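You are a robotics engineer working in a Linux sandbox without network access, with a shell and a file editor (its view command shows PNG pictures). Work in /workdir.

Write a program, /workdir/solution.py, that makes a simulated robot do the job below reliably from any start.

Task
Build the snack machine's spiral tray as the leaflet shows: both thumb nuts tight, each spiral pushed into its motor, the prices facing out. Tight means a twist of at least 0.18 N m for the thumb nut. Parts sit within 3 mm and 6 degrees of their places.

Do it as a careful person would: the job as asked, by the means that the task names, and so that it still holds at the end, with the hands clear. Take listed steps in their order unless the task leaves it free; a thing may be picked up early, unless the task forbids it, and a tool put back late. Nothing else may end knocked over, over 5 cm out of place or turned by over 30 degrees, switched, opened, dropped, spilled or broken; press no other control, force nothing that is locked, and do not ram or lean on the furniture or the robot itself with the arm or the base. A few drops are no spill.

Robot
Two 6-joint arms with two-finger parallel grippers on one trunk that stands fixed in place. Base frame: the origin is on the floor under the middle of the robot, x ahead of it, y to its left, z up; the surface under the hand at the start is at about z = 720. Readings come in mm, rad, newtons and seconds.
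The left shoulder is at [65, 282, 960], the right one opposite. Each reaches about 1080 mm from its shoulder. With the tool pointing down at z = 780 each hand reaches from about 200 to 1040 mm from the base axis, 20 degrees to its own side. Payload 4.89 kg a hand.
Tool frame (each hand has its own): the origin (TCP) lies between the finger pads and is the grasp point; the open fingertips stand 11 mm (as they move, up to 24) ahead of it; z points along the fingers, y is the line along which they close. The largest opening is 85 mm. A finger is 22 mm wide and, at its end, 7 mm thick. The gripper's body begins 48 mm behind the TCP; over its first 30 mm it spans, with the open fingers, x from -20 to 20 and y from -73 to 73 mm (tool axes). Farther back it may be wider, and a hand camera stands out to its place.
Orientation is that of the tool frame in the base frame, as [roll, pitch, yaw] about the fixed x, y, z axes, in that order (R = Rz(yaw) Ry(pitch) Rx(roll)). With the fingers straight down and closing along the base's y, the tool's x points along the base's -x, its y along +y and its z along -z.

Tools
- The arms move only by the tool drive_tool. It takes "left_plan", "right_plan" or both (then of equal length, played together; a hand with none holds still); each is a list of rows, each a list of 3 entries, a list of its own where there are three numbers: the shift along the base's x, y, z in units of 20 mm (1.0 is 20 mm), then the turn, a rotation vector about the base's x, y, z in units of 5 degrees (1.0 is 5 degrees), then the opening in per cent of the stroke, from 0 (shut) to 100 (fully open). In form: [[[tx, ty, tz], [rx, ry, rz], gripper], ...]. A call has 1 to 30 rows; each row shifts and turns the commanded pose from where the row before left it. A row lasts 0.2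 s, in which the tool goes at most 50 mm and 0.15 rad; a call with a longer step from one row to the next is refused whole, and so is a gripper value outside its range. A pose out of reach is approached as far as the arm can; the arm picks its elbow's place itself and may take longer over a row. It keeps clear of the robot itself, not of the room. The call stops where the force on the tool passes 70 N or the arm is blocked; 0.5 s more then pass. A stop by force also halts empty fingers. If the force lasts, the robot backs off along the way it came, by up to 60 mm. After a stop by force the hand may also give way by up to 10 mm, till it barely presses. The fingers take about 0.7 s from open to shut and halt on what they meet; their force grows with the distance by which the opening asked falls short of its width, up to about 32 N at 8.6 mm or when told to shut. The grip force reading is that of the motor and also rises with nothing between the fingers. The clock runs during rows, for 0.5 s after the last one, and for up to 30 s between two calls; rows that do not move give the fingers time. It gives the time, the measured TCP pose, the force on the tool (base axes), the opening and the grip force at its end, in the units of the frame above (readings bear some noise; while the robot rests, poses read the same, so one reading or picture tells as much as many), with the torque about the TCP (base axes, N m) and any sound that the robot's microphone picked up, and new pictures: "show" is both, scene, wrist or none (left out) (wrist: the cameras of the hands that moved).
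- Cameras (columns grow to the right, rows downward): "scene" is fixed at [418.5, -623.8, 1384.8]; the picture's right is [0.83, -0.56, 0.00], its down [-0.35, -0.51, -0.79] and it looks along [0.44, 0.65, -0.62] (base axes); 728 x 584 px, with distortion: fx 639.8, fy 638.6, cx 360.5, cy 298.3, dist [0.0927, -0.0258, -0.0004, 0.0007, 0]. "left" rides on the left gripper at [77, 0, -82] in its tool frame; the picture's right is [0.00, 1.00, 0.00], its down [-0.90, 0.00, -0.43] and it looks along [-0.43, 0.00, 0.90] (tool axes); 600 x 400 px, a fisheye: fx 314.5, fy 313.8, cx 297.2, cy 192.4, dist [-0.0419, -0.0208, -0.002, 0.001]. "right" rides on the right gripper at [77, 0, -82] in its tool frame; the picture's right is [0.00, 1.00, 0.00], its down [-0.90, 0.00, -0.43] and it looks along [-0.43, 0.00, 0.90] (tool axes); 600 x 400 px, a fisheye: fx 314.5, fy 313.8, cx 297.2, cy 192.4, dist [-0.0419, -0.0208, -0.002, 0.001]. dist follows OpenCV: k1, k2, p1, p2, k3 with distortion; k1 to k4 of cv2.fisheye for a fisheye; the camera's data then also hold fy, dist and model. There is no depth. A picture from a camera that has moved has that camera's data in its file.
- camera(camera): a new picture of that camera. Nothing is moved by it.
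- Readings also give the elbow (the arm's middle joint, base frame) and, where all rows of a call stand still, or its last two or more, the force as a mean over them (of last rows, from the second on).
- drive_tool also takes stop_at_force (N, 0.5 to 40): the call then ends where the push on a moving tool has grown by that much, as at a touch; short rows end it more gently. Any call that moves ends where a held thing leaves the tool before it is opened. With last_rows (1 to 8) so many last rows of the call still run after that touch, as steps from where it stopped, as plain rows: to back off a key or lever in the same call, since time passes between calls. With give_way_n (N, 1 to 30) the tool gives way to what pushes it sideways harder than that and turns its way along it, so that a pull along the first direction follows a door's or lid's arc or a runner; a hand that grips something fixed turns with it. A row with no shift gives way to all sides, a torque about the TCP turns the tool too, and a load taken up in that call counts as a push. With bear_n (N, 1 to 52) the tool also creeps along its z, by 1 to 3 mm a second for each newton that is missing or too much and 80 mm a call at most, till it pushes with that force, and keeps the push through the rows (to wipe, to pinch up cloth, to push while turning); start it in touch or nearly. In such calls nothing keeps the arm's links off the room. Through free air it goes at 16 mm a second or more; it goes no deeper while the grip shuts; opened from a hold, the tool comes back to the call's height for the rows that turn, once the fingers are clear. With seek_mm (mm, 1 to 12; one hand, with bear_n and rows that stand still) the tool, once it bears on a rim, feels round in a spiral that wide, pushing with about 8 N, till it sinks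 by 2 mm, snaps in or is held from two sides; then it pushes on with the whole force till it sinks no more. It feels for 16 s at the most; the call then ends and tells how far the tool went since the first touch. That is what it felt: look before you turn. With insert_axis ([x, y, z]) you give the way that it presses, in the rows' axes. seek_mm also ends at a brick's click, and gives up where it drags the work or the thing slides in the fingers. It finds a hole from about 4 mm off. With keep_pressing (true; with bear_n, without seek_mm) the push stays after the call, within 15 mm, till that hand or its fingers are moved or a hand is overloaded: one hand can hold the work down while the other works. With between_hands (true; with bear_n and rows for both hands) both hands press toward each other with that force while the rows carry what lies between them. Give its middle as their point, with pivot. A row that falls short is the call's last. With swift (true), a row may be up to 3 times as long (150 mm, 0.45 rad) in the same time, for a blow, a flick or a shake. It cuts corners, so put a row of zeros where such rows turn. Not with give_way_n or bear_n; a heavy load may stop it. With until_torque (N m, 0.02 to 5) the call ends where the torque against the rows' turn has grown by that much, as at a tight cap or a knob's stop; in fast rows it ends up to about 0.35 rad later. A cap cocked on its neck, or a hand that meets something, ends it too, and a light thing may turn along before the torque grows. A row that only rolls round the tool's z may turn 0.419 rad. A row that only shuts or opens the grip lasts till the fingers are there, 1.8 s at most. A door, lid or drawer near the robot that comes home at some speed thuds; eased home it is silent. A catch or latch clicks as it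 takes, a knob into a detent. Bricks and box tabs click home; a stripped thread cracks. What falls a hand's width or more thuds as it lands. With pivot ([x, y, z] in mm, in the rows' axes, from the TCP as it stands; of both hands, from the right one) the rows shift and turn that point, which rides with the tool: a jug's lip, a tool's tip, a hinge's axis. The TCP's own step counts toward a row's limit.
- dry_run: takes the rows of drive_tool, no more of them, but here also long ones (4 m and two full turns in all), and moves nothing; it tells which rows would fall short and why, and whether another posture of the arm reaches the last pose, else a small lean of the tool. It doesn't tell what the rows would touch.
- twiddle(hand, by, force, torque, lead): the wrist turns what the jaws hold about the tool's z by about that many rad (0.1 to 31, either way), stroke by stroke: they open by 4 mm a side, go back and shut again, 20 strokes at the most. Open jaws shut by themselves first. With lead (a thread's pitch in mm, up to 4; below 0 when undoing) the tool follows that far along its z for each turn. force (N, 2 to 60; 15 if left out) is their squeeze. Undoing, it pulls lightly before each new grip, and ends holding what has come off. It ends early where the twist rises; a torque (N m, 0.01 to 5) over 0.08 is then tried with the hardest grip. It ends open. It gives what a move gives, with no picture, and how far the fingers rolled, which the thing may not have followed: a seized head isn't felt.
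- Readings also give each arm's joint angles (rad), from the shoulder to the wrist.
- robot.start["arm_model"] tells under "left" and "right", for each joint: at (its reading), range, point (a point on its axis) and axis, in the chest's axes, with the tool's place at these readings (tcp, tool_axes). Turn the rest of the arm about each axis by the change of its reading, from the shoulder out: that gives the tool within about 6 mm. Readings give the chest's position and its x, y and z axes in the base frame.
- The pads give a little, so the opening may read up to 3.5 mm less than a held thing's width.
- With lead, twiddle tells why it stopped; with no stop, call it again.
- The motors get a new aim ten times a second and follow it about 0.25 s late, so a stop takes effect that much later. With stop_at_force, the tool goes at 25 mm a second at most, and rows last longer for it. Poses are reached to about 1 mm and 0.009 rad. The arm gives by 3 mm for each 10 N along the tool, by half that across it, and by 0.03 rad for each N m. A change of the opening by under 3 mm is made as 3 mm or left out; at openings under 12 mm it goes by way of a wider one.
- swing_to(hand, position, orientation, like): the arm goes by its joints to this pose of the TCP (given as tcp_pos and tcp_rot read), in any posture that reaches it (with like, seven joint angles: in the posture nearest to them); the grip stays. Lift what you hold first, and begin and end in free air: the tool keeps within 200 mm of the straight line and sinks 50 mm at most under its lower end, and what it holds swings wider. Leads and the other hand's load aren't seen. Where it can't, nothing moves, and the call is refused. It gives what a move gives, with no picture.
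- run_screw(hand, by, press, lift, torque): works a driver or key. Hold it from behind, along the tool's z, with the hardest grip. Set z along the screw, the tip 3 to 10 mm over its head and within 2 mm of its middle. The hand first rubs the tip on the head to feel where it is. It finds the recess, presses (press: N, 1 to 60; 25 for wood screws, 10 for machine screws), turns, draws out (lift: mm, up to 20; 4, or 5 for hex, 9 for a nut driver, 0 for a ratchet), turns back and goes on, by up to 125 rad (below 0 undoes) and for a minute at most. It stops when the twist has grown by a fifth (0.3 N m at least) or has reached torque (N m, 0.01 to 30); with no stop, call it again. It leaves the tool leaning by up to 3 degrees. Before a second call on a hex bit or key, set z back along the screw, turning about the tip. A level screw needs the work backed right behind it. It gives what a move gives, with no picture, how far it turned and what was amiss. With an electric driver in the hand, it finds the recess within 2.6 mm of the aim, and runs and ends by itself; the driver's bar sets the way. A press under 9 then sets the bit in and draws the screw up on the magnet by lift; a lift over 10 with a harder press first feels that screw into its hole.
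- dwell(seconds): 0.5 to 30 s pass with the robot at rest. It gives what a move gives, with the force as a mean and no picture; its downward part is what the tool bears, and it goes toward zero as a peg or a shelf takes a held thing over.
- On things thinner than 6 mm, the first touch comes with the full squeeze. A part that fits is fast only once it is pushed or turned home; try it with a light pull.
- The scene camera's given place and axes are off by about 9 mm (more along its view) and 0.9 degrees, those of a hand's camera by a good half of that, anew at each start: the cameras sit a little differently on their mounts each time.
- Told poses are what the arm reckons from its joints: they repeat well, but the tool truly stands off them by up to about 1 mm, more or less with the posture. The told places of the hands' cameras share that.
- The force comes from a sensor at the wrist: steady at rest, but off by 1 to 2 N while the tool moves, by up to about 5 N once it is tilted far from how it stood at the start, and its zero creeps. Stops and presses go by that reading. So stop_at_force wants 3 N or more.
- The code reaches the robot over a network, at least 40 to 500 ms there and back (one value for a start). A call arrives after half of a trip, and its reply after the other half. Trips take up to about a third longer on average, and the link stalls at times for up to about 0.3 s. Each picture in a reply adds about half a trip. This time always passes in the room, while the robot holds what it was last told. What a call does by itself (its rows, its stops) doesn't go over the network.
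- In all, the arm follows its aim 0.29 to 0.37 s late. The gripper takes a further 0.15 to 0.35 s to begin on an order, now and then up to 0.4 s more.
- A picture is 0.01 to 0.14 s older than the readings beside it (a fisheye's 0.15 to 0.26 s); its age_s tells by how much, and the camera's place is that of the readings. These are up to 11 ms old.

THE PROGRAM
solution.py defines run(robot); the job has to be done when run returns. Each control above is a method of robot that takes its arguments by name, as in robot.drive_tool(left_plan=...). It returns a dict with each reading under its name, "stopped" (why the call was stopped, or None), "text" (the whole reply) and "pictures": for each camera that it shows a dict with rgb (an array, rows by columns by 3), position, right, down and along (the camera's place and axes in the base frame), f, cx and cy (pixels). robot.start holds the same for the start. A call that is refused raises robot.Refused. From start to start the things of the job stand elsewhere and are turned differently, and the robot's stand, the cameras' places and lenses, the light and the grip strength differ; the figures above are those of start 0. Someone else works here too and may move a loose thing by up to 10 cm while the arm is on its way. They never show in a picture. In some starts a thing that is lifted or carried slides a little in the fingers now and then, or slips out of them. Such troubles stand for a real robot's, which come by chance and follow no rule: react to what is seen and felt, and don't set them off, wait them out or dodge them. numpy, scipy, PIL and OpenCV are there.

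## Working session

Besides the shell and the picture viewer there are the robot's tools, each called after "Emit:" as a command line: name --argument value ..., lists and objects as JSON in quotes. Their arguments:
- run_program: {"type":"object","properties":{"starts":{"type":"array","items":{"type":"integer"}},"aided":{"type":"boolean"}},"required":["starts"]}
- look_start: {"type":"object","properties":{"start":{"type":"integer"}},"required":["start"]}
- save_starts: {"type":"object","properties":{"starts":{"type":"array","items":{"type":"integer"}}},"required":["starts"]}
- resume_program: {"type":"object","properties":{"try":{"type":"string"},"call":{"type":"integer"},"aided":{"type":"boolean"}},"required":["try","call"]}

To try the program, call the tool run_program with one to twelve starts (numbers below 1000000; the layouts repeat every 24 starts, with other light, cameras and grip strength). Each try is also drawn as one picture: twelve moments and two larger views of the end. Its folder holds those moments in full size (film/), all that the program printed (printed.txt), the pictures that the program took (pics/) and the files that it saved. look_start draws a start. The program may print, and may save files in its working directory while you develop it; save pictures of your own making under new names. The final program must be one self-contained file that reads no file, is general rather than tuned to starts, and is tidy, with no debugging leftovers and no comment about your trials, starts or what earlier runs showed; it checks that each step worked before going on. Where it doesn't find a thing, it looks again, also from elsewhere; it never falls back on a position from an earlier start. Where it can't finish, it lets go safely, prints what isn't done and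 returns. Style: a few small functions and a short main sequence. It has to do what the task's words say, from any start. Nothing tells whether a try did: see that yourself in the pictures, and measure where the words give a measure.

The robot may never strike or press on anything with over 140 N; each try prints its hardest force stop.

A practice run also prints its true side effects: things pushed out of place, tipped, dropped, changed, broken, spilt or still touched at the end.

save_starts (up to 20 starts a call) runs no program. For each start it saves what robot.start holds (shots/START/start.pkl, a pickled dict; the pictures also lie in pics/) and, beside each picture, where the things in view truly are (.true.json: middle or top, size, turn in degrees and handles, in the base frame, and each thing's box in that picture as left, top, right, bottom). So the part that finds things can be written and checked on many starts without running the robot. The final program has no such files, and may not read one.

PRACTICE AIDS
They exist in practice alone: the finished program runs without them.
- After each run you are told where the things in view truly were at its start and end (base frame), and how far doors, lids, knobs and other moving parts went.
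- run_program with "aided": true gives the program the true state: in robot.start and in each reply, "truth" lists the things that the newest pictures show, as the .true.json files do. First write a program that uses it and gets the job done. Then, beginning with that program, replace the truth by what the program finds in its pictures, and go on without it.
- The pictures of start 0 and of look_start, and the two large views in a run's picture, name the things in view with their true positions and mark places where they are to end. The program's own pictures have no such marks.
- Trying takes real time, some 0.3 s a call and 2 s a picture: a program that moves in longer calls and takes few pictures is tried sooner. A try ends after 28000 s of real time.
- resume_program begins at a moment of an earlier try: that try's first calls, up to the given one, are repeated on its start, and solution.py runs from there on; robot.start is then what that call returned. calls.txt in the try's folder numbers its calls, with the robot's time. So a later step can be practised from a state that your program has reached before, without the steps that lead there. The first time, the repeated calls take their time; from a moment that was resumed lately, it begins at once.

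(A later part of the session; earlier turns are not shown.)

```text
truly, at the end (base frame, mm): spiral tray middle [701.0, 160.0, 763.0], turned -87.0 degrees; spiral motor middle [789.0, 278.0, 754.0], turned -87.0 degrees; spiral motor middle [793.0, 203.0, 754.0], turned -87.0 degrees; spiral motor middle [797.0, 129.0, 754.0], turned -87.0 degrees; spiral motor middle [802.0, 53.0, 754.0], turned -87.0 degrees; clamp bar middle [796.0, 166.0, 788.0], turned -87.0 degrees; wire spiral middle [703.0, 273.0, 751.0], turned -86.0 degrees; wire spiral middle [707.0, 197.0, 751.0], turned -87.0 degrees; wire spiral middle [710.0, 124.0, 750.0], turned -87.0 degrees; wire spiral middle [714.0, 47.0, 751.0], turned -85.0 degrees; lane divider middle [692.0, 85.0, 752.0], turned 93.0 degrees; lane divider middle [688.0, 160.0, 752.0], turned 93.0 degrees; lane divider middle [684.0, 234.0, 752.0], turned 93.0 degrees; blue price tag middle [586.0, 267.0, 742.0], turned -87.0 degrees; purple price tag middle [590.0, 191.0, 742.0], turned -87.0 degrees; orange price tag middle [594.0, 117.0, 742.0], turned -87.0 degrees
 -0.3]
1967 c796 p203 === install green tag [-108.  -112.5   22. ]
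1978 c800 p205 examine (green tag[934.4 -71.  743. ] y7.9 up1.00, 0.71) moved [ 0.1  0.3  0.  -0.  -0.   0.5]
1978 c800 p205 plan hop 2.1 right w52 goal[-108.  -112.5   22. ] y0 tilt 15 at [-3.   0.  22.6] 
1981 c802 p206 green tag above 0.76 [ 0.5 -0.1 -0.   0.  -0.   0. ]
1987 c807 p206 settle [932.  -71.5 787.7] err [-0.6 -0.2  0.3  0.2 -0.2  0.3] 
1989 c808 p206 feel [  0.   -0.  -22.3] left -0.4 F [ 1.5 -0.5  0.7] M [ 8. 22.  2.] gap 61.2 
1991 c810 p206 jaws gap 52.0 F [ 1.8 -0.9  1. ] 
1997 c813 p207 sight gre 0.70 [-0.2 -0.7 -0.  -0.   0.   0. ]; gre 0.78 [-0.8 -0.6  0.2 -0.  -0.5  0.1]; tra 0.71 [ 0.  -0.   0.2 -0.1  0.   0. ]; tra 0.72 [-0.1 -0.1  0.3 -0.   0.   0.1]; tra 0.72 [-0.1 -0.2  0.3 -0.   0.   0.1] 
1999 c815 p208 sight gre 0.53 [-0.3 -0.3 -0.  -0.   0.  -0. ]; gre 0.71 [-1.  -0.3  0.1 -0.   0.2  0.1]; tra 0.63 [-0.   0.   0.7 -0.   0.1 -0. ]; tra 0.65 [ 0.2  0.2  0.6 -0.1  0.  -0.1]; tra 0.65 [ 0.2  0.2  0.5 -0.   0.  -0.1] 
2005 c820 p208 settle [594.5  41.7 785. ] err [-0.4 -0.3 -0.7 -0.1  0.  -0. ] 
2008 c821 p208 feel [ -0.   -0.  -25.3] left 4.5 F [ 3.2 -0.3  0.5] M [10. 25.  6.] gap 52.0 
2021 c827 p210 tray tra 0.58 [ 0.  -0.   0.3  0.  -0.1 -0. ]; tra 0.58 [ 0.1 -0.2  0.3  0.  -0.1 -0. ]; tra 0.48 [-1.4 -0.7  0.6  0.  -0.  -0.2]; tra 0.56 [ 1.2 -2.4  0.4  0.  -0.1 -1.3] tray[701.1 159.7 720.3] y3.1 up1.00
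2021 c827 p210 examine (green tag[599.1  41.2 742.1] y3.1 up1.00, 0.61) moved [-0.2 -0.4 -0.1  0.  -0.   0. ]
2048 c836 p214 tray tra 0.56 [ 0.   0.   0.3 -0.   0.   0. ]; tra 0.57 [-0.   0.1  0.3  0.  -0.   0.1]; tra 0.46 [-1.4  0.1 -0.1 -0.  -0.1  0.2]; tra 0.57 [ 1.  -2.2  0.4  0.  -0.  -1.2] tray[701.1 159.8 720.3] y3.2 up1.00
2048 c836 p214 spiral above 0.64 [-0.3  0.1 -0.7 -1.7  0.  -0. ]
2048 c836 p214 spiral above 0.62 [-0.  -0.   0.1  1.8  0.2 -0.2]
2048 c836 p214 spiral above 0.60 [-0.2 -0.   0.6 -1.  -0.3  0.1]
2048 c836 p214 spiral above 0.58 [0.4 0.5 0.5 3.2 0.4 0.1]
2048 c836 p214 divider above 0.80 [-0.4 -0.3 -0.3  0.1  0.1 -0.1]
2048 c836 p214 divider above 0.79 [-0.5  0.3 -0.4  0.5 -0.  -0.1]
2048 c836 p214 divider above 0.77 [-0.5  0.1 -0.3  0.2 -0.1 -0.2]
2048 c836 p214 blue tag above 0.64 [-0.6  0.1 -0.4  0.   0.9  0.2]
2048 c836 p214 purple tag above 0.60 [-0.5 -0.1 -0.8  0.8 -0.2 -0. ]
2048 c836 p214 orange tag above 0.55 [-0.5  0.  -0.5  0.3  0.5 -0.4]
2048 c836 p214 green tag above 0.66 [-0.5 -0.2 -0.4 -0.   0.2 -0.2]
The tray is built.

start 21: the program ran to its end; ended at 1789 s after 709 calls; force stops 0; side effects: none; picture: runs/025_start21/film.png
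truly, at the start (base frame, mm): spiral tray middle [780.0, 174.0, 763.0], turned -85.0 degrees; spiral motor middle [943.0, -124.0, 748.0], turned -86.0 degrees; spiral motor middle [775.0, -51.0, 748.0], turned -4.0 degrees; spiral motor middle [740.0, -155.0, 748.0], turned 42.0 degrees; spiral motor middle [995.0, -223.0, 748.0], turned -26.0 degrees; clamp bar middle [599.0, 165.0, 726.0], turned -80.0 degrees; wire spiral middle [636.0, 523.0, 750.0], turned 179.0 degrees; wire spiral middle [716.0, 521.0, 750.0], turned 179.0 degrees; wire spiral middle [796.0, 519.0, 750.0], turned 179.0 degrees; wire spiral middle [876.0, 517.0, 750.0], turned 179.0 degrees; lane divider middle [587.0, -124.0, 754.0], turned -7.0 degrees; lane divider middle [621.0, -128.0, 754.0], turned -7.0 degrees; lane divider middle [656.0, -133.0, 754.0], turned -7.0 degrees; blue price tag middle [843.0, -44.0, 744.0], turned -94.0 degrees; purple price tag middle [877.0, -136.0, 744.0], turned -94.0 degrees; orange price tag middle [837.0, -133.0, 744.0], turned -94.0 degrees
truly, at the end (base frame, mm): spiral tray middle [704.0, 175.0, 763.0], turned -85.0 degrees; spiral motor middle [796.0, 220.0, 754.0], turned -86.0 degrees; spiral motor middle [789.0, 295.0, 754.0], turned -85.0 degrees; spiral motor middle [802.0, 146.0, 754.0], turned -86.0 degrees; spiral motor middle [808.0, 71.0, 754.0], turned -85.0 degrees; clamp bar middle [799.0, 183.0, 788.0], turned -86.0 degrees; wire spiral middle [710.0, 213.0, 750.0], turned -85.0 degrees; wire spiral middle [704.0, 287.0, 750.0], turned -85.0 degrees; wire spiral middle [716.0, 138.0, 750.0], turned -85.0 degrees; wire spiral middle [721.0, 62.0, 751.0], turned -85.0 degrees; lane divider middle [697.0, 100.0, 752.0],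 turned 94.0 degrees; lane divider middle [692.0, 174.0, 752.0], turned 94.0 degrees; lane divider middle [686.0, 249.0, 752.0], turned 94.0 degrees; blue price tag middle [587.0, 279.0, 742.0], turned -86.0 degrees; purple price tag middle [593.0, 204.0, 742.0], turned -85.0 degrees; orange price tag middle [599.0, 130.0, 742.0], turned -86.0 degrees
0.3 -0.6  0.   0.  -0.3]
1695 c668 p174 === install green tag [-108.  -112.5   22. ]
1707 c672 p176 examine (green tag[882.9 -45.5 743.4] y-3.6 up1.00, 0.60) moved [-0.2 -0.1  0.   0.  -0.   0.3]
1707 c672 p176 plan hop 1.6 right w5 goal[-108.  -112.5   22. ] y0 tilt 15 at [-0.  -3.8 25.9] 
1711 c674 p177 green tag above 0.46 [-0.1 -0.  -0.  -0.  -0.  -0.3]
1718 c679 p177 settle [882.5 -49.3 791.3] err [-0.4  0.8 -1.  -0.1  0.1 -0.1] 
1720 c680 p177 feel [  0.  -0. -21.] left 0.4 F [ 1.2 -1.2  0.4] M [13. 12.  6.] gap 14.0 
1722 c681 p177 jaws gap 4.8 F [ 1.4 -0.9  0.8] 
1727 c684 p178 sight gre 0.54 [-0.  -0.2 -0.   0.  -0.   0. ]; gre 0.51 [ 0.2 -0.2 -2.7  0.1 -2.3  0. ]; tra 0.65 [0.  0.  0.4 0.  0.  0. ]; tra 0.66 [ 0.1  0.2  0.3  0.1 -0.  -0. ]; tra 0.54 [-2.2 -0.7  1.6  0.1 -0.1 -0. ] 
1729 c686 p179 sight gre 0.63 [-0.  0. -0. -0.  0. -0.]; gre 0.60 [-0.1  0.1 -0.4  0.   0.3 -0. ]; tra 0.64 [-0.  -0.   0.1  0.1 -0.  -0. ]; tra 0.67 [-0.2 -0.2  0.2  0.  -0.   0. ]; tra 0.43 [-3.2 -1.3  0.9 -0.  -0.1 -0.4] 
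1736 c691 p179 settle [605.5  52.1 788.6] err [-0.5 -0.1 -0.3  0.  -0.2 -0.1] 
1740 c692 p179 feel [ -0.   -0.  -25.7] left 4.9 F [ 1.  -0.4  1.2] M [-2.  5.  6.] gap 4.8 
1750 c698 p181 tray tra 0.55 [ 0.  -0.   0.3  0.1 -0.1  0. ]; tra 0.54 [ 0.  -0.3  0.5  0.1 -0.1 -0.2]; tra 0.43 [-2.  -1.   1.   0.  -0.  -0.4]; tra 0.49 [ 1.  -1.7  0.7 -0.  -0.1 -0.2] tray[704.1 175.6 720.5] y4.3 up1.00
1750 c698 p181 examine (green tag[605.8  55.4 741.5] y4.2 up1.00, 0.58) moved [ 0.9  0.1 -0.7  0.   0.  -0.2]
1778 c707 p185 tray tra 0.52 [ 0.   0.   0.3  0.  -0.   0. ]; tra 0.54 [0.3 0.4 0.1 0.  0.  0.1]; tra 0.48 [-0.4  0.4  0.1 -0.  -0.2  0.1]; tra 0.52 [ 1.5 -1.1  0.2  0.1  0.   0. ] tray[704.4 176.  720.1] y4.4 up1.00
1778 c707 p185 spiral above 0.57 [-0.6  0.7  0.8  1.1  0.2 -0.1]
1778 c707 p185 spiral above 0.60 [-0.2 -0.4  0.5 -0.3 -0.2  0.2]
1778 c707 p185 spiral above 0.55 [-0.3  0.1  1.3  1.9  0.1  0.1]
1778 c707 p185 spiral above 0.56 [-0.2 -0.2  0.7  0.1  0.1  0.3]
1778 c707 p185 divider above 0.78 [ 0.3 -0.4 -0.2 -0.5 -0.1 -0.3]
1778 c707 p185 divider above 0.75 [ 0.5  0.3 -0.4  0.8  0.  -0.1]
1778 c707 p185 divider above 0.74 [-0.5  0.2 -0.5  0.3 -0.2  0. ]
1778 c707 p185 blue tag above 0.64 [-0.5 -0.6 -0.3 -0.3  2.4  0.1]
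1778 c707 p185 purple tag above 0.60 [ 0.1 -0.1 -0.5  0.5  0.5 -0.1]
1778 c707 p185 orange tag above 0.50 [ 0.2 -0.1 -1.3 -0.7 -1.7  0.6]
1778 c707 p185 green tag above 0.57 [ 0.8 -0.2 -0.4 -0.2 -0.3 -0.6]
The tray is built.

start 23: the program ran to its end; ended at 2282 s after 800 calls; force stops 0; side effects: none; picture: runs/025_start23/film.png
truly, at the start (base frame, mm): spiral tray middle [786.0, 158.0, 763.0], turned -95.0 degrees; spiral motor middle [767.0, -201.0, 748.0], turned -37.0 degrees; spiral motor middle [926.0, -261.0, 748.0], turned 116.0 degrees; spiral motor middle [764.0, -77.0, 748.0], turned 162.0 degrees; spiral motor middle [833.0, -73.0, 748.0], turned -99.0 degrees; clamp bar middle [604.0, 143.0, 726.0], turned 91.0 degrees; wire spiral middle [649.0, 486.0, 750.0], turned 179.0 degrees; wire spiral middle [729.0, 485.0, 750.0], turned 179.0 degrees; wire spiral middle [809.0, 484.0, 750.0], turned 179.0 degrees; wire spiral middle [1054.0, 519.0, 744.0], turned 161.0 degrees; lane divider middle [615.0, -107.0, 754.0], turned -1.0 degrees; lane divider middle [650.0, -107.0, 754.0], turned -1.0 degrees; lane divider middle [685.0, -108.0, 754.0], turned -1.0 degrees; blue price tag middle [895.0, -76.0, 744.0], turned -92.0 degrees; purple price tag middle [931.0, -167.0, 744.0], turned -92.0 degrees; orange price tag middle [891.0, -165.0, 744.0], turned -92.0 degrees
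truly, at the end (base frame, mm): spiral tray middle [708.0, 160.0, 763.0], turned -94.0 degrees; spiral motor middle [799.0, 115.0, 754.0], turned -94.0 degrees; spiral motor middle [793.0, 40.0, 754.0], turned -95.0 degrees; spiral motor middle [805.0, 190.0, 754.0], turned -95.0 degrees; spiral motor middle [811.0, 264.0, 754.0], turned -95.0 degrees; clamp bar middle [803.0, 152.0, 788.0], turned 85.0 degrees; wire spiral middle [718.0, 196.0, 750.0], turned -94.0 degrees; wire spiral middle [724.0, 271.0, 750.0], turned -94.0 degrees; wire spiral middle [713.0, 120.0, 750.0], turned -94.0 degrees; wire spiral middle [1054.0, 519.0, 744.0], turned 161.0 degrees; lane divider middle [615.0, -107.0, 754.0], turned -1.0 degrees; lane divider middle [650.0, -107.0, 754.0], turned -1.0 degrees; lane divider middle [685.0, -108.0, 754.0], turned -1.0 degrees; blue price tag middle [895.0, -76.0, 744.0], turned -92.0 degrees; purple price tag middle [931.0, -167.0, 744.0], turned -92.0 degrees; orange price tag middle [891.0, -165.0, 744.0], turned -92.0 degrees
743.9] y-2.6 up1.00
    green tag[933.9 -77.7 743.2] y-2.5 up1.00
    spiral[1055.8  525.8  744.6] y-108.2 up1.00 [36s]
1993 c715 p215 === install spiral [   0.7 -112.5   31. ]
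2041 c720 p217 examine (spiral[1055.8  526.   744.9] y-108.3 up1.00, 0.51) moved [-0.1  0.2  0.3 -0.1 -0.2 -0.1]
2041 c720 p217 plan hop inf None 
Trouble: the spiral is out of reach.
2078 c743 p228 tray tra 0.64 [-0.  -0.   0.6  0.  -0.   0. ]; tra 0.64 [-0.1 -0.1  0.6 -0.  -0.  -0. ]; tra 0.65 [-0.1 -0.1  0.7  0.  -0.   0. ] tray[706.4 158.6 720.6] y-4.5 up1.00
2110 c754 p232 search (spiral[1056.1  525.7  744.5] y-108.3 up0.99, 0.51) [30s]
2110 c754 p232 survey 
    tray[706.4 158.6 720.6] y-4.5 up1.00
    leaflet[1002.9   88.3  719.7] y3.1 up1.00
    divider[ 615.  -107.1  753.9] y89.4 up1.00
    divider[ 684.7 -107.7  753.2] y89.5 up1.00
    divider[ 649.8 -107.4  753.6] y89.5 up1.00
    blue tag[893.8 -75.9 743.7] y-2.7 up1.00
    purple tag[ 930.  -167.3  743.3] y-2.8 up1.00
    orange tag[ 889.9 -165.7  743.9] y-2.4 up1.00
    green tag[934.  -77.5 743.1] y-2.8 up1.00
    spiral[1056.1  525.7  744.6] y-108.3 up0.99 [35s]
2110 c754 p232 === install spiral [   0.7 -112.5   31. ]
2158 c759 p234 examine (spiral[1056.   525.9  744.5] y-108.4 up0.99, 0.52) moved [-0.1  0.3 -0.  -0.6 -1.5 -0.1]
2158 c759 p234 plan hop inf None 
Trouble: the spiral is out of reach.
2195 c782 p245 tray tra 0.63 [-0.   0.   0.6  0.  -0.  -0. ]; tra 0.63 [-0.   0.1  0.7  0.  -0.  -0. ]; tra 0.63 [-0.   0.1  0.7  0.  -0.  -0. ] tray[706.4 158.7 720.7] y-4.6 up1.00
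2226 c793 p249 search (spiral[1056.2  525.6  744.8] y-108.5 up0.99, 0.52) [29s]
2226 c793 p249 survey 
    tray[706.4 158.7 720.7] y-4.6 up1.00
    leaflet[1003.    88.   719.7] y3.3 up1.00
    divider[ 684.9 -107.6  753.1] y89.5 up1.00
    divider[ 649.7 -107.5  753.9] y89.5 up1.00
    divider[ 615.2 -107.4  753.9] y89.4 up1.00
    blue tag[894.1 -76.  743.5] y-2.5 up1.00
    purple tag[ 930.1 -167.4  743.3] y-2.6 up1.00
    orange tag[ 890.1 -165.8  743.7] y-2.5 up1.00
    green tag[934.1 -77.7 743.2] y-2.9 up1.00
    spiral[1056.1  525.6  744.8] y-108.5 up0.99 [34s]
2226 c793 p249 === install spiral [   0.7 -112.5   31. ]
2274 c798 p251 examine (spiral[1055.9  525.8  744.8] y-108.2 up0.99, 0.51) moved [-0.2  0.3  0.1 -0.1 -0.4  0.2]
2274 c798 p251 plan hop inf None 
Trouble: the spiral is out of reach.
Not done: the same step failed again and again. Still to fit: spiral, divider, divider, divider, blue tag, purple tag, orange tag, green tag

start 31: the program ran to its end; ended at 2788 s after 997 calls; force stops 0; side effects: none; picture: runs/025_start31/film.png
truly, at the start (base frame, mm): spiral tray middle [792.0, 165.0, 763.0], turned -92.0 degrees; spiral motor middle [744.0, -215.0, 748.0], turned -149.0 degrees; spiral motor middle [1005.0, -184.0, 748.0], turned -71.0 degrees; spiral motor middle [647.0, -300.0, 748.0], turned -127.0 degrees; spiral motor middle [727.0, -141.0, 748.0], turned 84.0 degrees; clamp bar middle [617.0, 222.0, 726.0], turned -88.0 degrees; wire spiral middle [617.0, 487.0, 750.0], turned 179.0 degrees; wire spiral middle [697.0, 486.0, 750.0], turned 179.0 degrees; wire spiral middle [777.0, 484.0, 750.0], turned 179.0 degrees; wire spiral middle [1054.0, 514.0, 744.0], turned 113.0 degrees; lane divider middle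 [593.0, -115.0, 754.0], turned 0.0 degrees; lane divider middle [628.0, -115.0, 754.0], turned 0.0 degrees; lane divider middle [663.0, -115.0, 754.0], turned 0.0 degrees; blue price tag middle [807.0, -55.0, 744.0], turned -91.0 degrees; purple price tag middle [846.0, -146.0, 744.0], turned -91.0 degrees; orange price tag middle [806.0, -145.0, 744.0], turned -91.0 degrees
truly, at the end (base frame, mm): spiral tray middle [701.0, 164.0, 763.0], turned -92.0 degrees; spiral motor middle [796.0, 198.0, 754.0], turned -93.0 degrees; spiral motor middle [793.0, 122.0, 754.0], turned -93.0 degrees; spiral motor middle [790.0, 47.0, 754.0], turned -93.0 degrees; spiral motor middle [800.0, 273.0, 754.0], turned -93.0 degrees; clamp bar middle [795.0, 160.0, 788.0], turned 88.0 degrees; wire spiral middle [707.0, 127.0, 750.0], turned -92.0 degrees; wire spiral middle [713.0, 278.0, 750.0], turned -93.0 degrees; wire spiral middle [710.0, 200.0, 751.0], turned -91.0 degrees; wire spiral middle [703.0, 52.0, 750.0], turned -92.0 degrees; lane divider middle [685.0, 90.0, 752.0], turned 88.0 degrees; lane divider middle [688.0, 165.0, 752.0], turned 88.0 degrees; lane divider middle [692.0, 240.0, 752.0], turned 88.0 degrees; blue price tag middle [597.0, 281.0, 742.0], turned -92.0 degrees; purple price tag middle [593.0, 206.0, 742.0], turned -92.0 degrees; orange price tag middle [590.0, 131.0, 742.0], turned -92.0 degrees
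12.5   22. ]
2698 c961 p281 examine (green tag[848.  -55.7 742.9] y-1.2 up1.00, 0.68) moved [-0.1  0.1  0.1  0.  -0.  -0.2]
2698 c961 p281 plan hop 1.4 right w5 goal[-108.  -112.5   22. ] y0 tilt 0 at [ 0.   0.  23.9] 
2702 c963 p282 green tag above 0.50 [ 0.1 -0.2  0.   0.   0.   0.2]
2710 c968 p282 settle [848.  -55.9 788.8] err [-0.3  0.1  0.6 -0.2 -0.   0.2] 
2712 c969 p282 feel [  0.   -0.  -22.6] left -0.5 F [-0.8  0.   0.2] M [  6. -12.   0.] gap 14.1 
2713 c970 p282 jaws gap 4.8 F [-0.8  0.1 -0.1] 
2719 c973 p283 sight gre 0.55 [-0.1 -0.4 -0.   0.   0.  -0. ]; gre 0.50 [ 5.  -0.3 -6.7  0.1  4.6  0. ]; tra 0.56 [-0.   0.  -0.4 -0.  -0.  -0. ]; tra 0.63 [-0.7  0.3 -0.   0.   0.   0.1]; tra 0.55 [-3.1 -0.2  1.5 -0.1 -0.1 -0.2] 
2721 c975 p284 sight gre 0.64 [-0.  -0.6 -0.  -0.   0.  -0. ]; gre 0.56 [ 1.2 -0.6  1.6 -0.   4.9  0. ]; tra 0.56 [-0.   0.  -0.1  0.  -0.  -0. ]; tra 0.58 [-0.  -0.  -0.1  0.  -0.  -0.1]; tra 0.58 [-0.1 -0.   0.   0.  -0.  -0.1]; tra 0.23 [ 1.1 -1.3 -0.4  0.   0.   0.3] 
2730 c979 p284 settle [587.5  56.3 785.1] err [ 0.2  0.1 -0.1  0.  -0.1  0.2] 
2733 c980 p284 feel [ -0.   -0.  -25.9] left 4.8 F [-0.7 -0.4  0.5] M [ 12. -12.   2.] gap 4.8 
2746 c986 p286 tray tra 0.55 [-0.   0.  -0.2  0.  -0.  -0. ]; tra 0.57 [-0.4  0.1 -0.1  0.1 -0.1 -0.1]; tra 0.56 [-1.3 -0.2  0.2  0.  -0.1 -0.2]; tra 0.58 [ 0.2  2.   0.   0.1 -0.   1.4] tray[700.3 164.  719.9] y-2.5 up1.00
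2746 c986 p286 examine (green tag[588.2  55.9 741.4] y-2.7 up1.00, 0.56) moved [ 0.7 -0.4 -0.3  0.  -0.  -0.2]
2776 c995 p290 tray tra 0.50 [ 0.   0.  -0.1  0.  -0.1 -0. ]; tra 0.52 [ 0.5  0.1 -0.4  0.1  0.   0. ]; tra 0.52 [ 0.2  0.1 -0.4  0.  -0.1  0. ]; tra 0.54 [ 0.7 -0.9 -0.3  0.  -0.  -0.8] tray[700.8 164.1 719.6] y-2.5 up1.00
2776 c995 p290 spiral above 0.56 [-0.3  0.1  0.1  0.9  0.2 -0. ]
2776 c995 p290 spiral above 0.55 [-0.2  0.6  0.5  2.3 -0.  -0.4]
2776 c995 p290 spiral above 0.57 [-0.5  0.7  0.9  2.3 -0.4 -0.7]
2776 c995 p290 spiral above 0.53 [-0.1  0.3  0.5  6.3 -0.1 -0.1]
2776 c995 p290 divider above 0.77 [ 0.3  0.2 -0.2  0.4 -0.   0.2]
2776 c995 p290 divider above 0.72 [ 0.   0.  -0.5 -0.9 -0.  -0. ]
2776 c995 p290 divider above 0.75 [-0.3  0.1 -0.2 -0.  -0.1 -0. ]
2776 c995 p290 blue tag above 0.65 [ 0.  -0.  -0.9  0.1  0.8  0. ]
2776 c995 p290 purple tag above 0.57 [-0.7 -0.1 -0.7  0.1  1.1  0. ]
2776 c995 p290 orange tag above 0.39 [-0.4 -0.2 -0.9  0.8 -0.4 -0.4]
2776 c995 p290 green tag above 0.57 [ 0.3 -0.4 -0.3 -0.4  0.8 -0.1]
The tray is built.

start 9: the program ran to its end; ended at 2563 s after 999 calls; force stops 0; side effects: none; picture: runs/025_start9/film.png
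truly, at the start (base frame, mm): spiral tray middle [795.0, 230.0, 763.0], turned 97.0 degrees; spiral motor middle [897.0, -206.0, 748.0], turned -25.0 degrees; spiral motor middle [796.0, -253.0, 748.0], turned -69.0 degrees; spiral motor middle [730.0, -195.0, 748.0], turned 45.0 degrees; spiral motor middle [1042.0, -92.0, 748.0], turned -171.0 degrees; clamp bar middle [607.0, 169.0, 726.0], turned -84.0 degrees; wire spiral middle [641.0, 543.0, 750.0], turned 177.0 degrees; wire spiral middle [721.0, 539.0, 750.0], turned 177.0 degrees; wire spiral middle [801.0, 535.0, 750.0], turned 177.0 degrees; wire spiral middle [1065.0, 529.0, 744.0], turned 120.0 degrees; lane divider middle [586.0, -117.0, 754.0], turned 6.0 degrees; lane divider middle [621.0, -113.0, 754.0], turned 6.0 degrees; lane divider middle [656.0, -110.0, 754.0], turned 6.0 degrees; blue price tag middle [809.0, -1.0, 744.0], turned -75.0 degrees; purple price tag middle [871.0, -77.0, 744.0], turned -75.0 degrees; orange price tag middle [832.0, -87.0, 744.0], turned -75.0 degrees
truly, at the end (base frame, mm): spiral tray middle [706.0, 228.0, 763.0], turned 96.0 degrees; spiral motor middle [600.0, 329.0, 754.0], turned 96.0 degrees; spiral motor middle [617.0, 181.0, 754.0], turned 96.0 degrees; spiral motor middle [625.0, 106.0, 754.0], turned 96.0 degrees; spiral motor middle [608.0, 255.0, 754.0], turned 96.0 degrees; clamp bar middle [613.0, 219.0, 788.0], turned -83.0 degrees; wire spiral middle [694.0, 265.0, 750.0], turned 96.0 degrees; wire spiral middle [711.0, 117.0, 751.0], turned 97.0 degrees; wire spiral middle [703.0, 191.0, 750.0], turned 96.0 degrees; wire spiral middle [686.0, 340.0, 750.0], turned 97.0 degrees; lane divider middle [710.0, 304.0, 752.0], turned 96.0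 degrees; lane divider middle [718.0, 230.0, 752.0], turned 96.0 degrees; lane divider middle [727.0, 155.0, 752.0], turned 96.0 degrees; blue price tag middle [827.0, 128.0, 742.0], turned 96.0 degrees; purple price tag middle [818.0, 203.0, 742.0], turned 96.0 degrees; orange price tag middle [809.0, 278.0, 742.0], turned 96.0 degrees
.  -112.5   22. ]
2493 c966 p262 examine (green tag[846.    9.3 743.2] y15.3 up1.00, 0.67) moved [-0.5 -0.1  0.1 -0.   0.   0. ]
2493 c966 p262 plan hop 1.4 left w5 goal[-108.  -112.5   22. ] y0 tilt 0 at [ 0.   0.  23.9] 
2497 c968 p263 green tag above 0.46 [ 0.2 -0.4 -0.   0.   0.   0.1]
2500 c969 p263 settle [846.3   8.9 789.1] err [-0.1  0.  -0.6  0.1 -0.1 -0.1] 
2502 c970 p263 feel [  0.    0.  -21.4] left -0.1 F [-2.3 -0.2 -0.4] M [  4. -29.  -1.] gap 14.4 
2503 c971 p263 jaws gap 4.8 F [-2.2  0.2 -0.3] 
2513 c975 p264 sight gre 0.54 [0.1 0.6 0.  0.  0.  0. ]; gre 0.61 [ 1.2  0.5 -0.3 -0.   0.1  0. ]; tra 0.58 [-0.   0.   0.1  0.  -0.   0. ]; tra 0.61 [-0.1  0.1 -0.1 -0.  -0.   0.2]; tra 0.32 [ 6.3  1.2  0.6  0.   0.  -0.5] 
2515 c977 p265 sight gre 0.46 [ 0.   0.3  0.  -0.   0.   0. ]; gre 0.62 [ 1.5  0.4  0.  -0.1  0.   0. ]; ..13..; gre 0.64 [ 7.9  0.3 -2.4 -0.  22.   0. ]; tra 0.54 [ 0.   0.  -0.2  0.   0.  -0. ]; tra 0.66 [0.6 0.1 0.  0.  0.  0.2]; tra 0.28 [5.6 1.4 0.3 0.  0.  1.3] 
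2522 c982 p265 settle [801.4 353.1 786.2] err [-0.2 -0.8 -0.1  0.3  0.  -0.4] 
2525 c983 p265 feel [ -0.   -0.  -25.9] left 5.2 F [-1.1 -0.1  0.9] M [  2. -17.   0.] gap 4.8 
2538 c989 p267 tray tra 0.55 [-0.  -0.  -0.8  0.1  0.1 -0. ]; tra 0.58 [-0.1 -0.2 -0.8  0.   0.1 -0.2]; tra 0.58 [-0.  -0.1 -0.9  0.   0.1 -0.3]; tra 0.58 [ 0.8 -0.5 -0.8  0.   0.1  0.8] tray[706.8 227.5 719.2] y-173.7 up1.00
2538 c989 p267 examine (green tag[800.8 351.  741.5] y-174.0 up1.00, 0.63) moved [-0.9 -0.2  0.4 -0.   0.  -0.3]
2553 c997 p271 tray tra 0.52 [ 0.   0.  -0.3  0.   0.2  0. ]; tra 0.52 [ 0.2  0.1 -0.4  0.   0.2  0. ]; tra 0.43 [ 1.9  0.4 -0.2  0.   0.  -0.2]; tra 0.52 [ 1.1 -0.5 -0.5  0.   0.2  0.8] tray[706.9 227.5 719.6] y-173.6 up1.00
2553 c997 p271 spiral above 0.48 [ 0.3 -0.4 -0.5 -2.4 -0.9 -0.6]
2553 c997 p271 spiral above 0.50 [ 0.2 -0.3 -0.1  3.   0.8 -0. ]
2553 c997 p271 spiral above 0.49 [ 0.3  0.1 -0.1  4.7  0.6 -0.2]
2553 c997 p271 spiral above 0.48 [ 0.2 -0.6 -0.2  0.5  0.1 -0.4]
2553 c997 p271 divider above 0.67 [-0.9 -0.5  0.2 -0.9 -0.4 -0.1]
2553 c997 p271 divider above 0.70 [-1.2 -0.   0.2  0.1 -0.1 -0.1]
2553 c997 p271 divider above 0.69 [-0.9 -0.5  0.2 -0.5 -0.2 -0.2]
2553 c997 p271 blue tag above 0.56 [ 0.3 -0.3  0.6  0.3 -4.1 -0.2]
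2553 c997 p271 purple tag above 0.52 [-0.8 -0.3  0.3 -0.8 -1.6 -0.7]
2553 c997 p271 orange tag above 0.70 [-1.   0.6  0.6  0.1 -2.   0.1]
2553 c997 p271 green tag above 0.63 [-0.4  0.6 -0.7  1.9 -0.1  1. ]
The tray is built.
```

```bash
cd /workdir && ls dev runs | head -150 && wc dev/p*.py && cat dev/build.sh
```

```text
dev:
ba.py
build.sh
cam.py
corr0.npy
corr1.npy
corr2.npy
exams.py
exp.sh
found0.pkl
found1.pkl
found10.pkl
found11.pkl
found13.pkl
found14.pkl
found16.pkl
found19.pkl
found2.pkl
found22.pkl
found3.pkl
found4.pkl
found9.pkl
geo.py
geo2.py
geo3.py
lib0.py
log.py
look1.py
mounts.pkl
mounts_old.pkl
o1.py
p1_shapes.py
p2_vision.py
p3_arms.py
p4_job.py
resume.sh
rv.py
sheet.py
sub.py
t_cal.py
t_col.py
t_det.py
t_div.py
t_ex.py
t_far.py
t_plan.py
t_plan2.py
t_search.py
t_track.py
t_track2.py
tv.py
x_drop.py
x_flat.py

runs:
003_start0
004_start0
005_start0
006_start0
007_start1
007_start10
007_start11
007_start13
007_start14
007_start16
007_start19
007_start2
007_start22
007_start3
007_start4
007_start9
008_start0
009_start0
010_start0
011_start0
012_start0
013_start0
014_start0
015_start0
016_start0
017_start0
018_start0
019_start0
020_start1
020_start10
020_start13
020_start19
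020_start4
020_start9
021_start1
021_start10
021_start13
021_start19
021_start4
021_start9
022_start26
022_start27
022_start29
022_start31
022_start32
022_start35
022_start38
022_start9
023_start26
024_start26
025_start12
025_start15
025_start17
025_start18
025_start20
025_start21
025_start23
025_start31
025_start5
025_start6
025_start8
025_start9
  339  2154 15040 dev/p1_shapes.py
  417  2862 22869 dev/p2_vision.py
  313  1940 15658 dev/p3_arms.py
  564  3512 26368 dev/p4_job.py
 1633 10468 79935 total
#!/bin/bash
cd /workdir; cat dev/p1_shapes.py dev/p2_vision.py dev/p3_arms.py dev/p4_job.py > solution.py
[ "$1" = final ] || cat dev/log.py "$@" >> solution.py
python -c "import solution"
```

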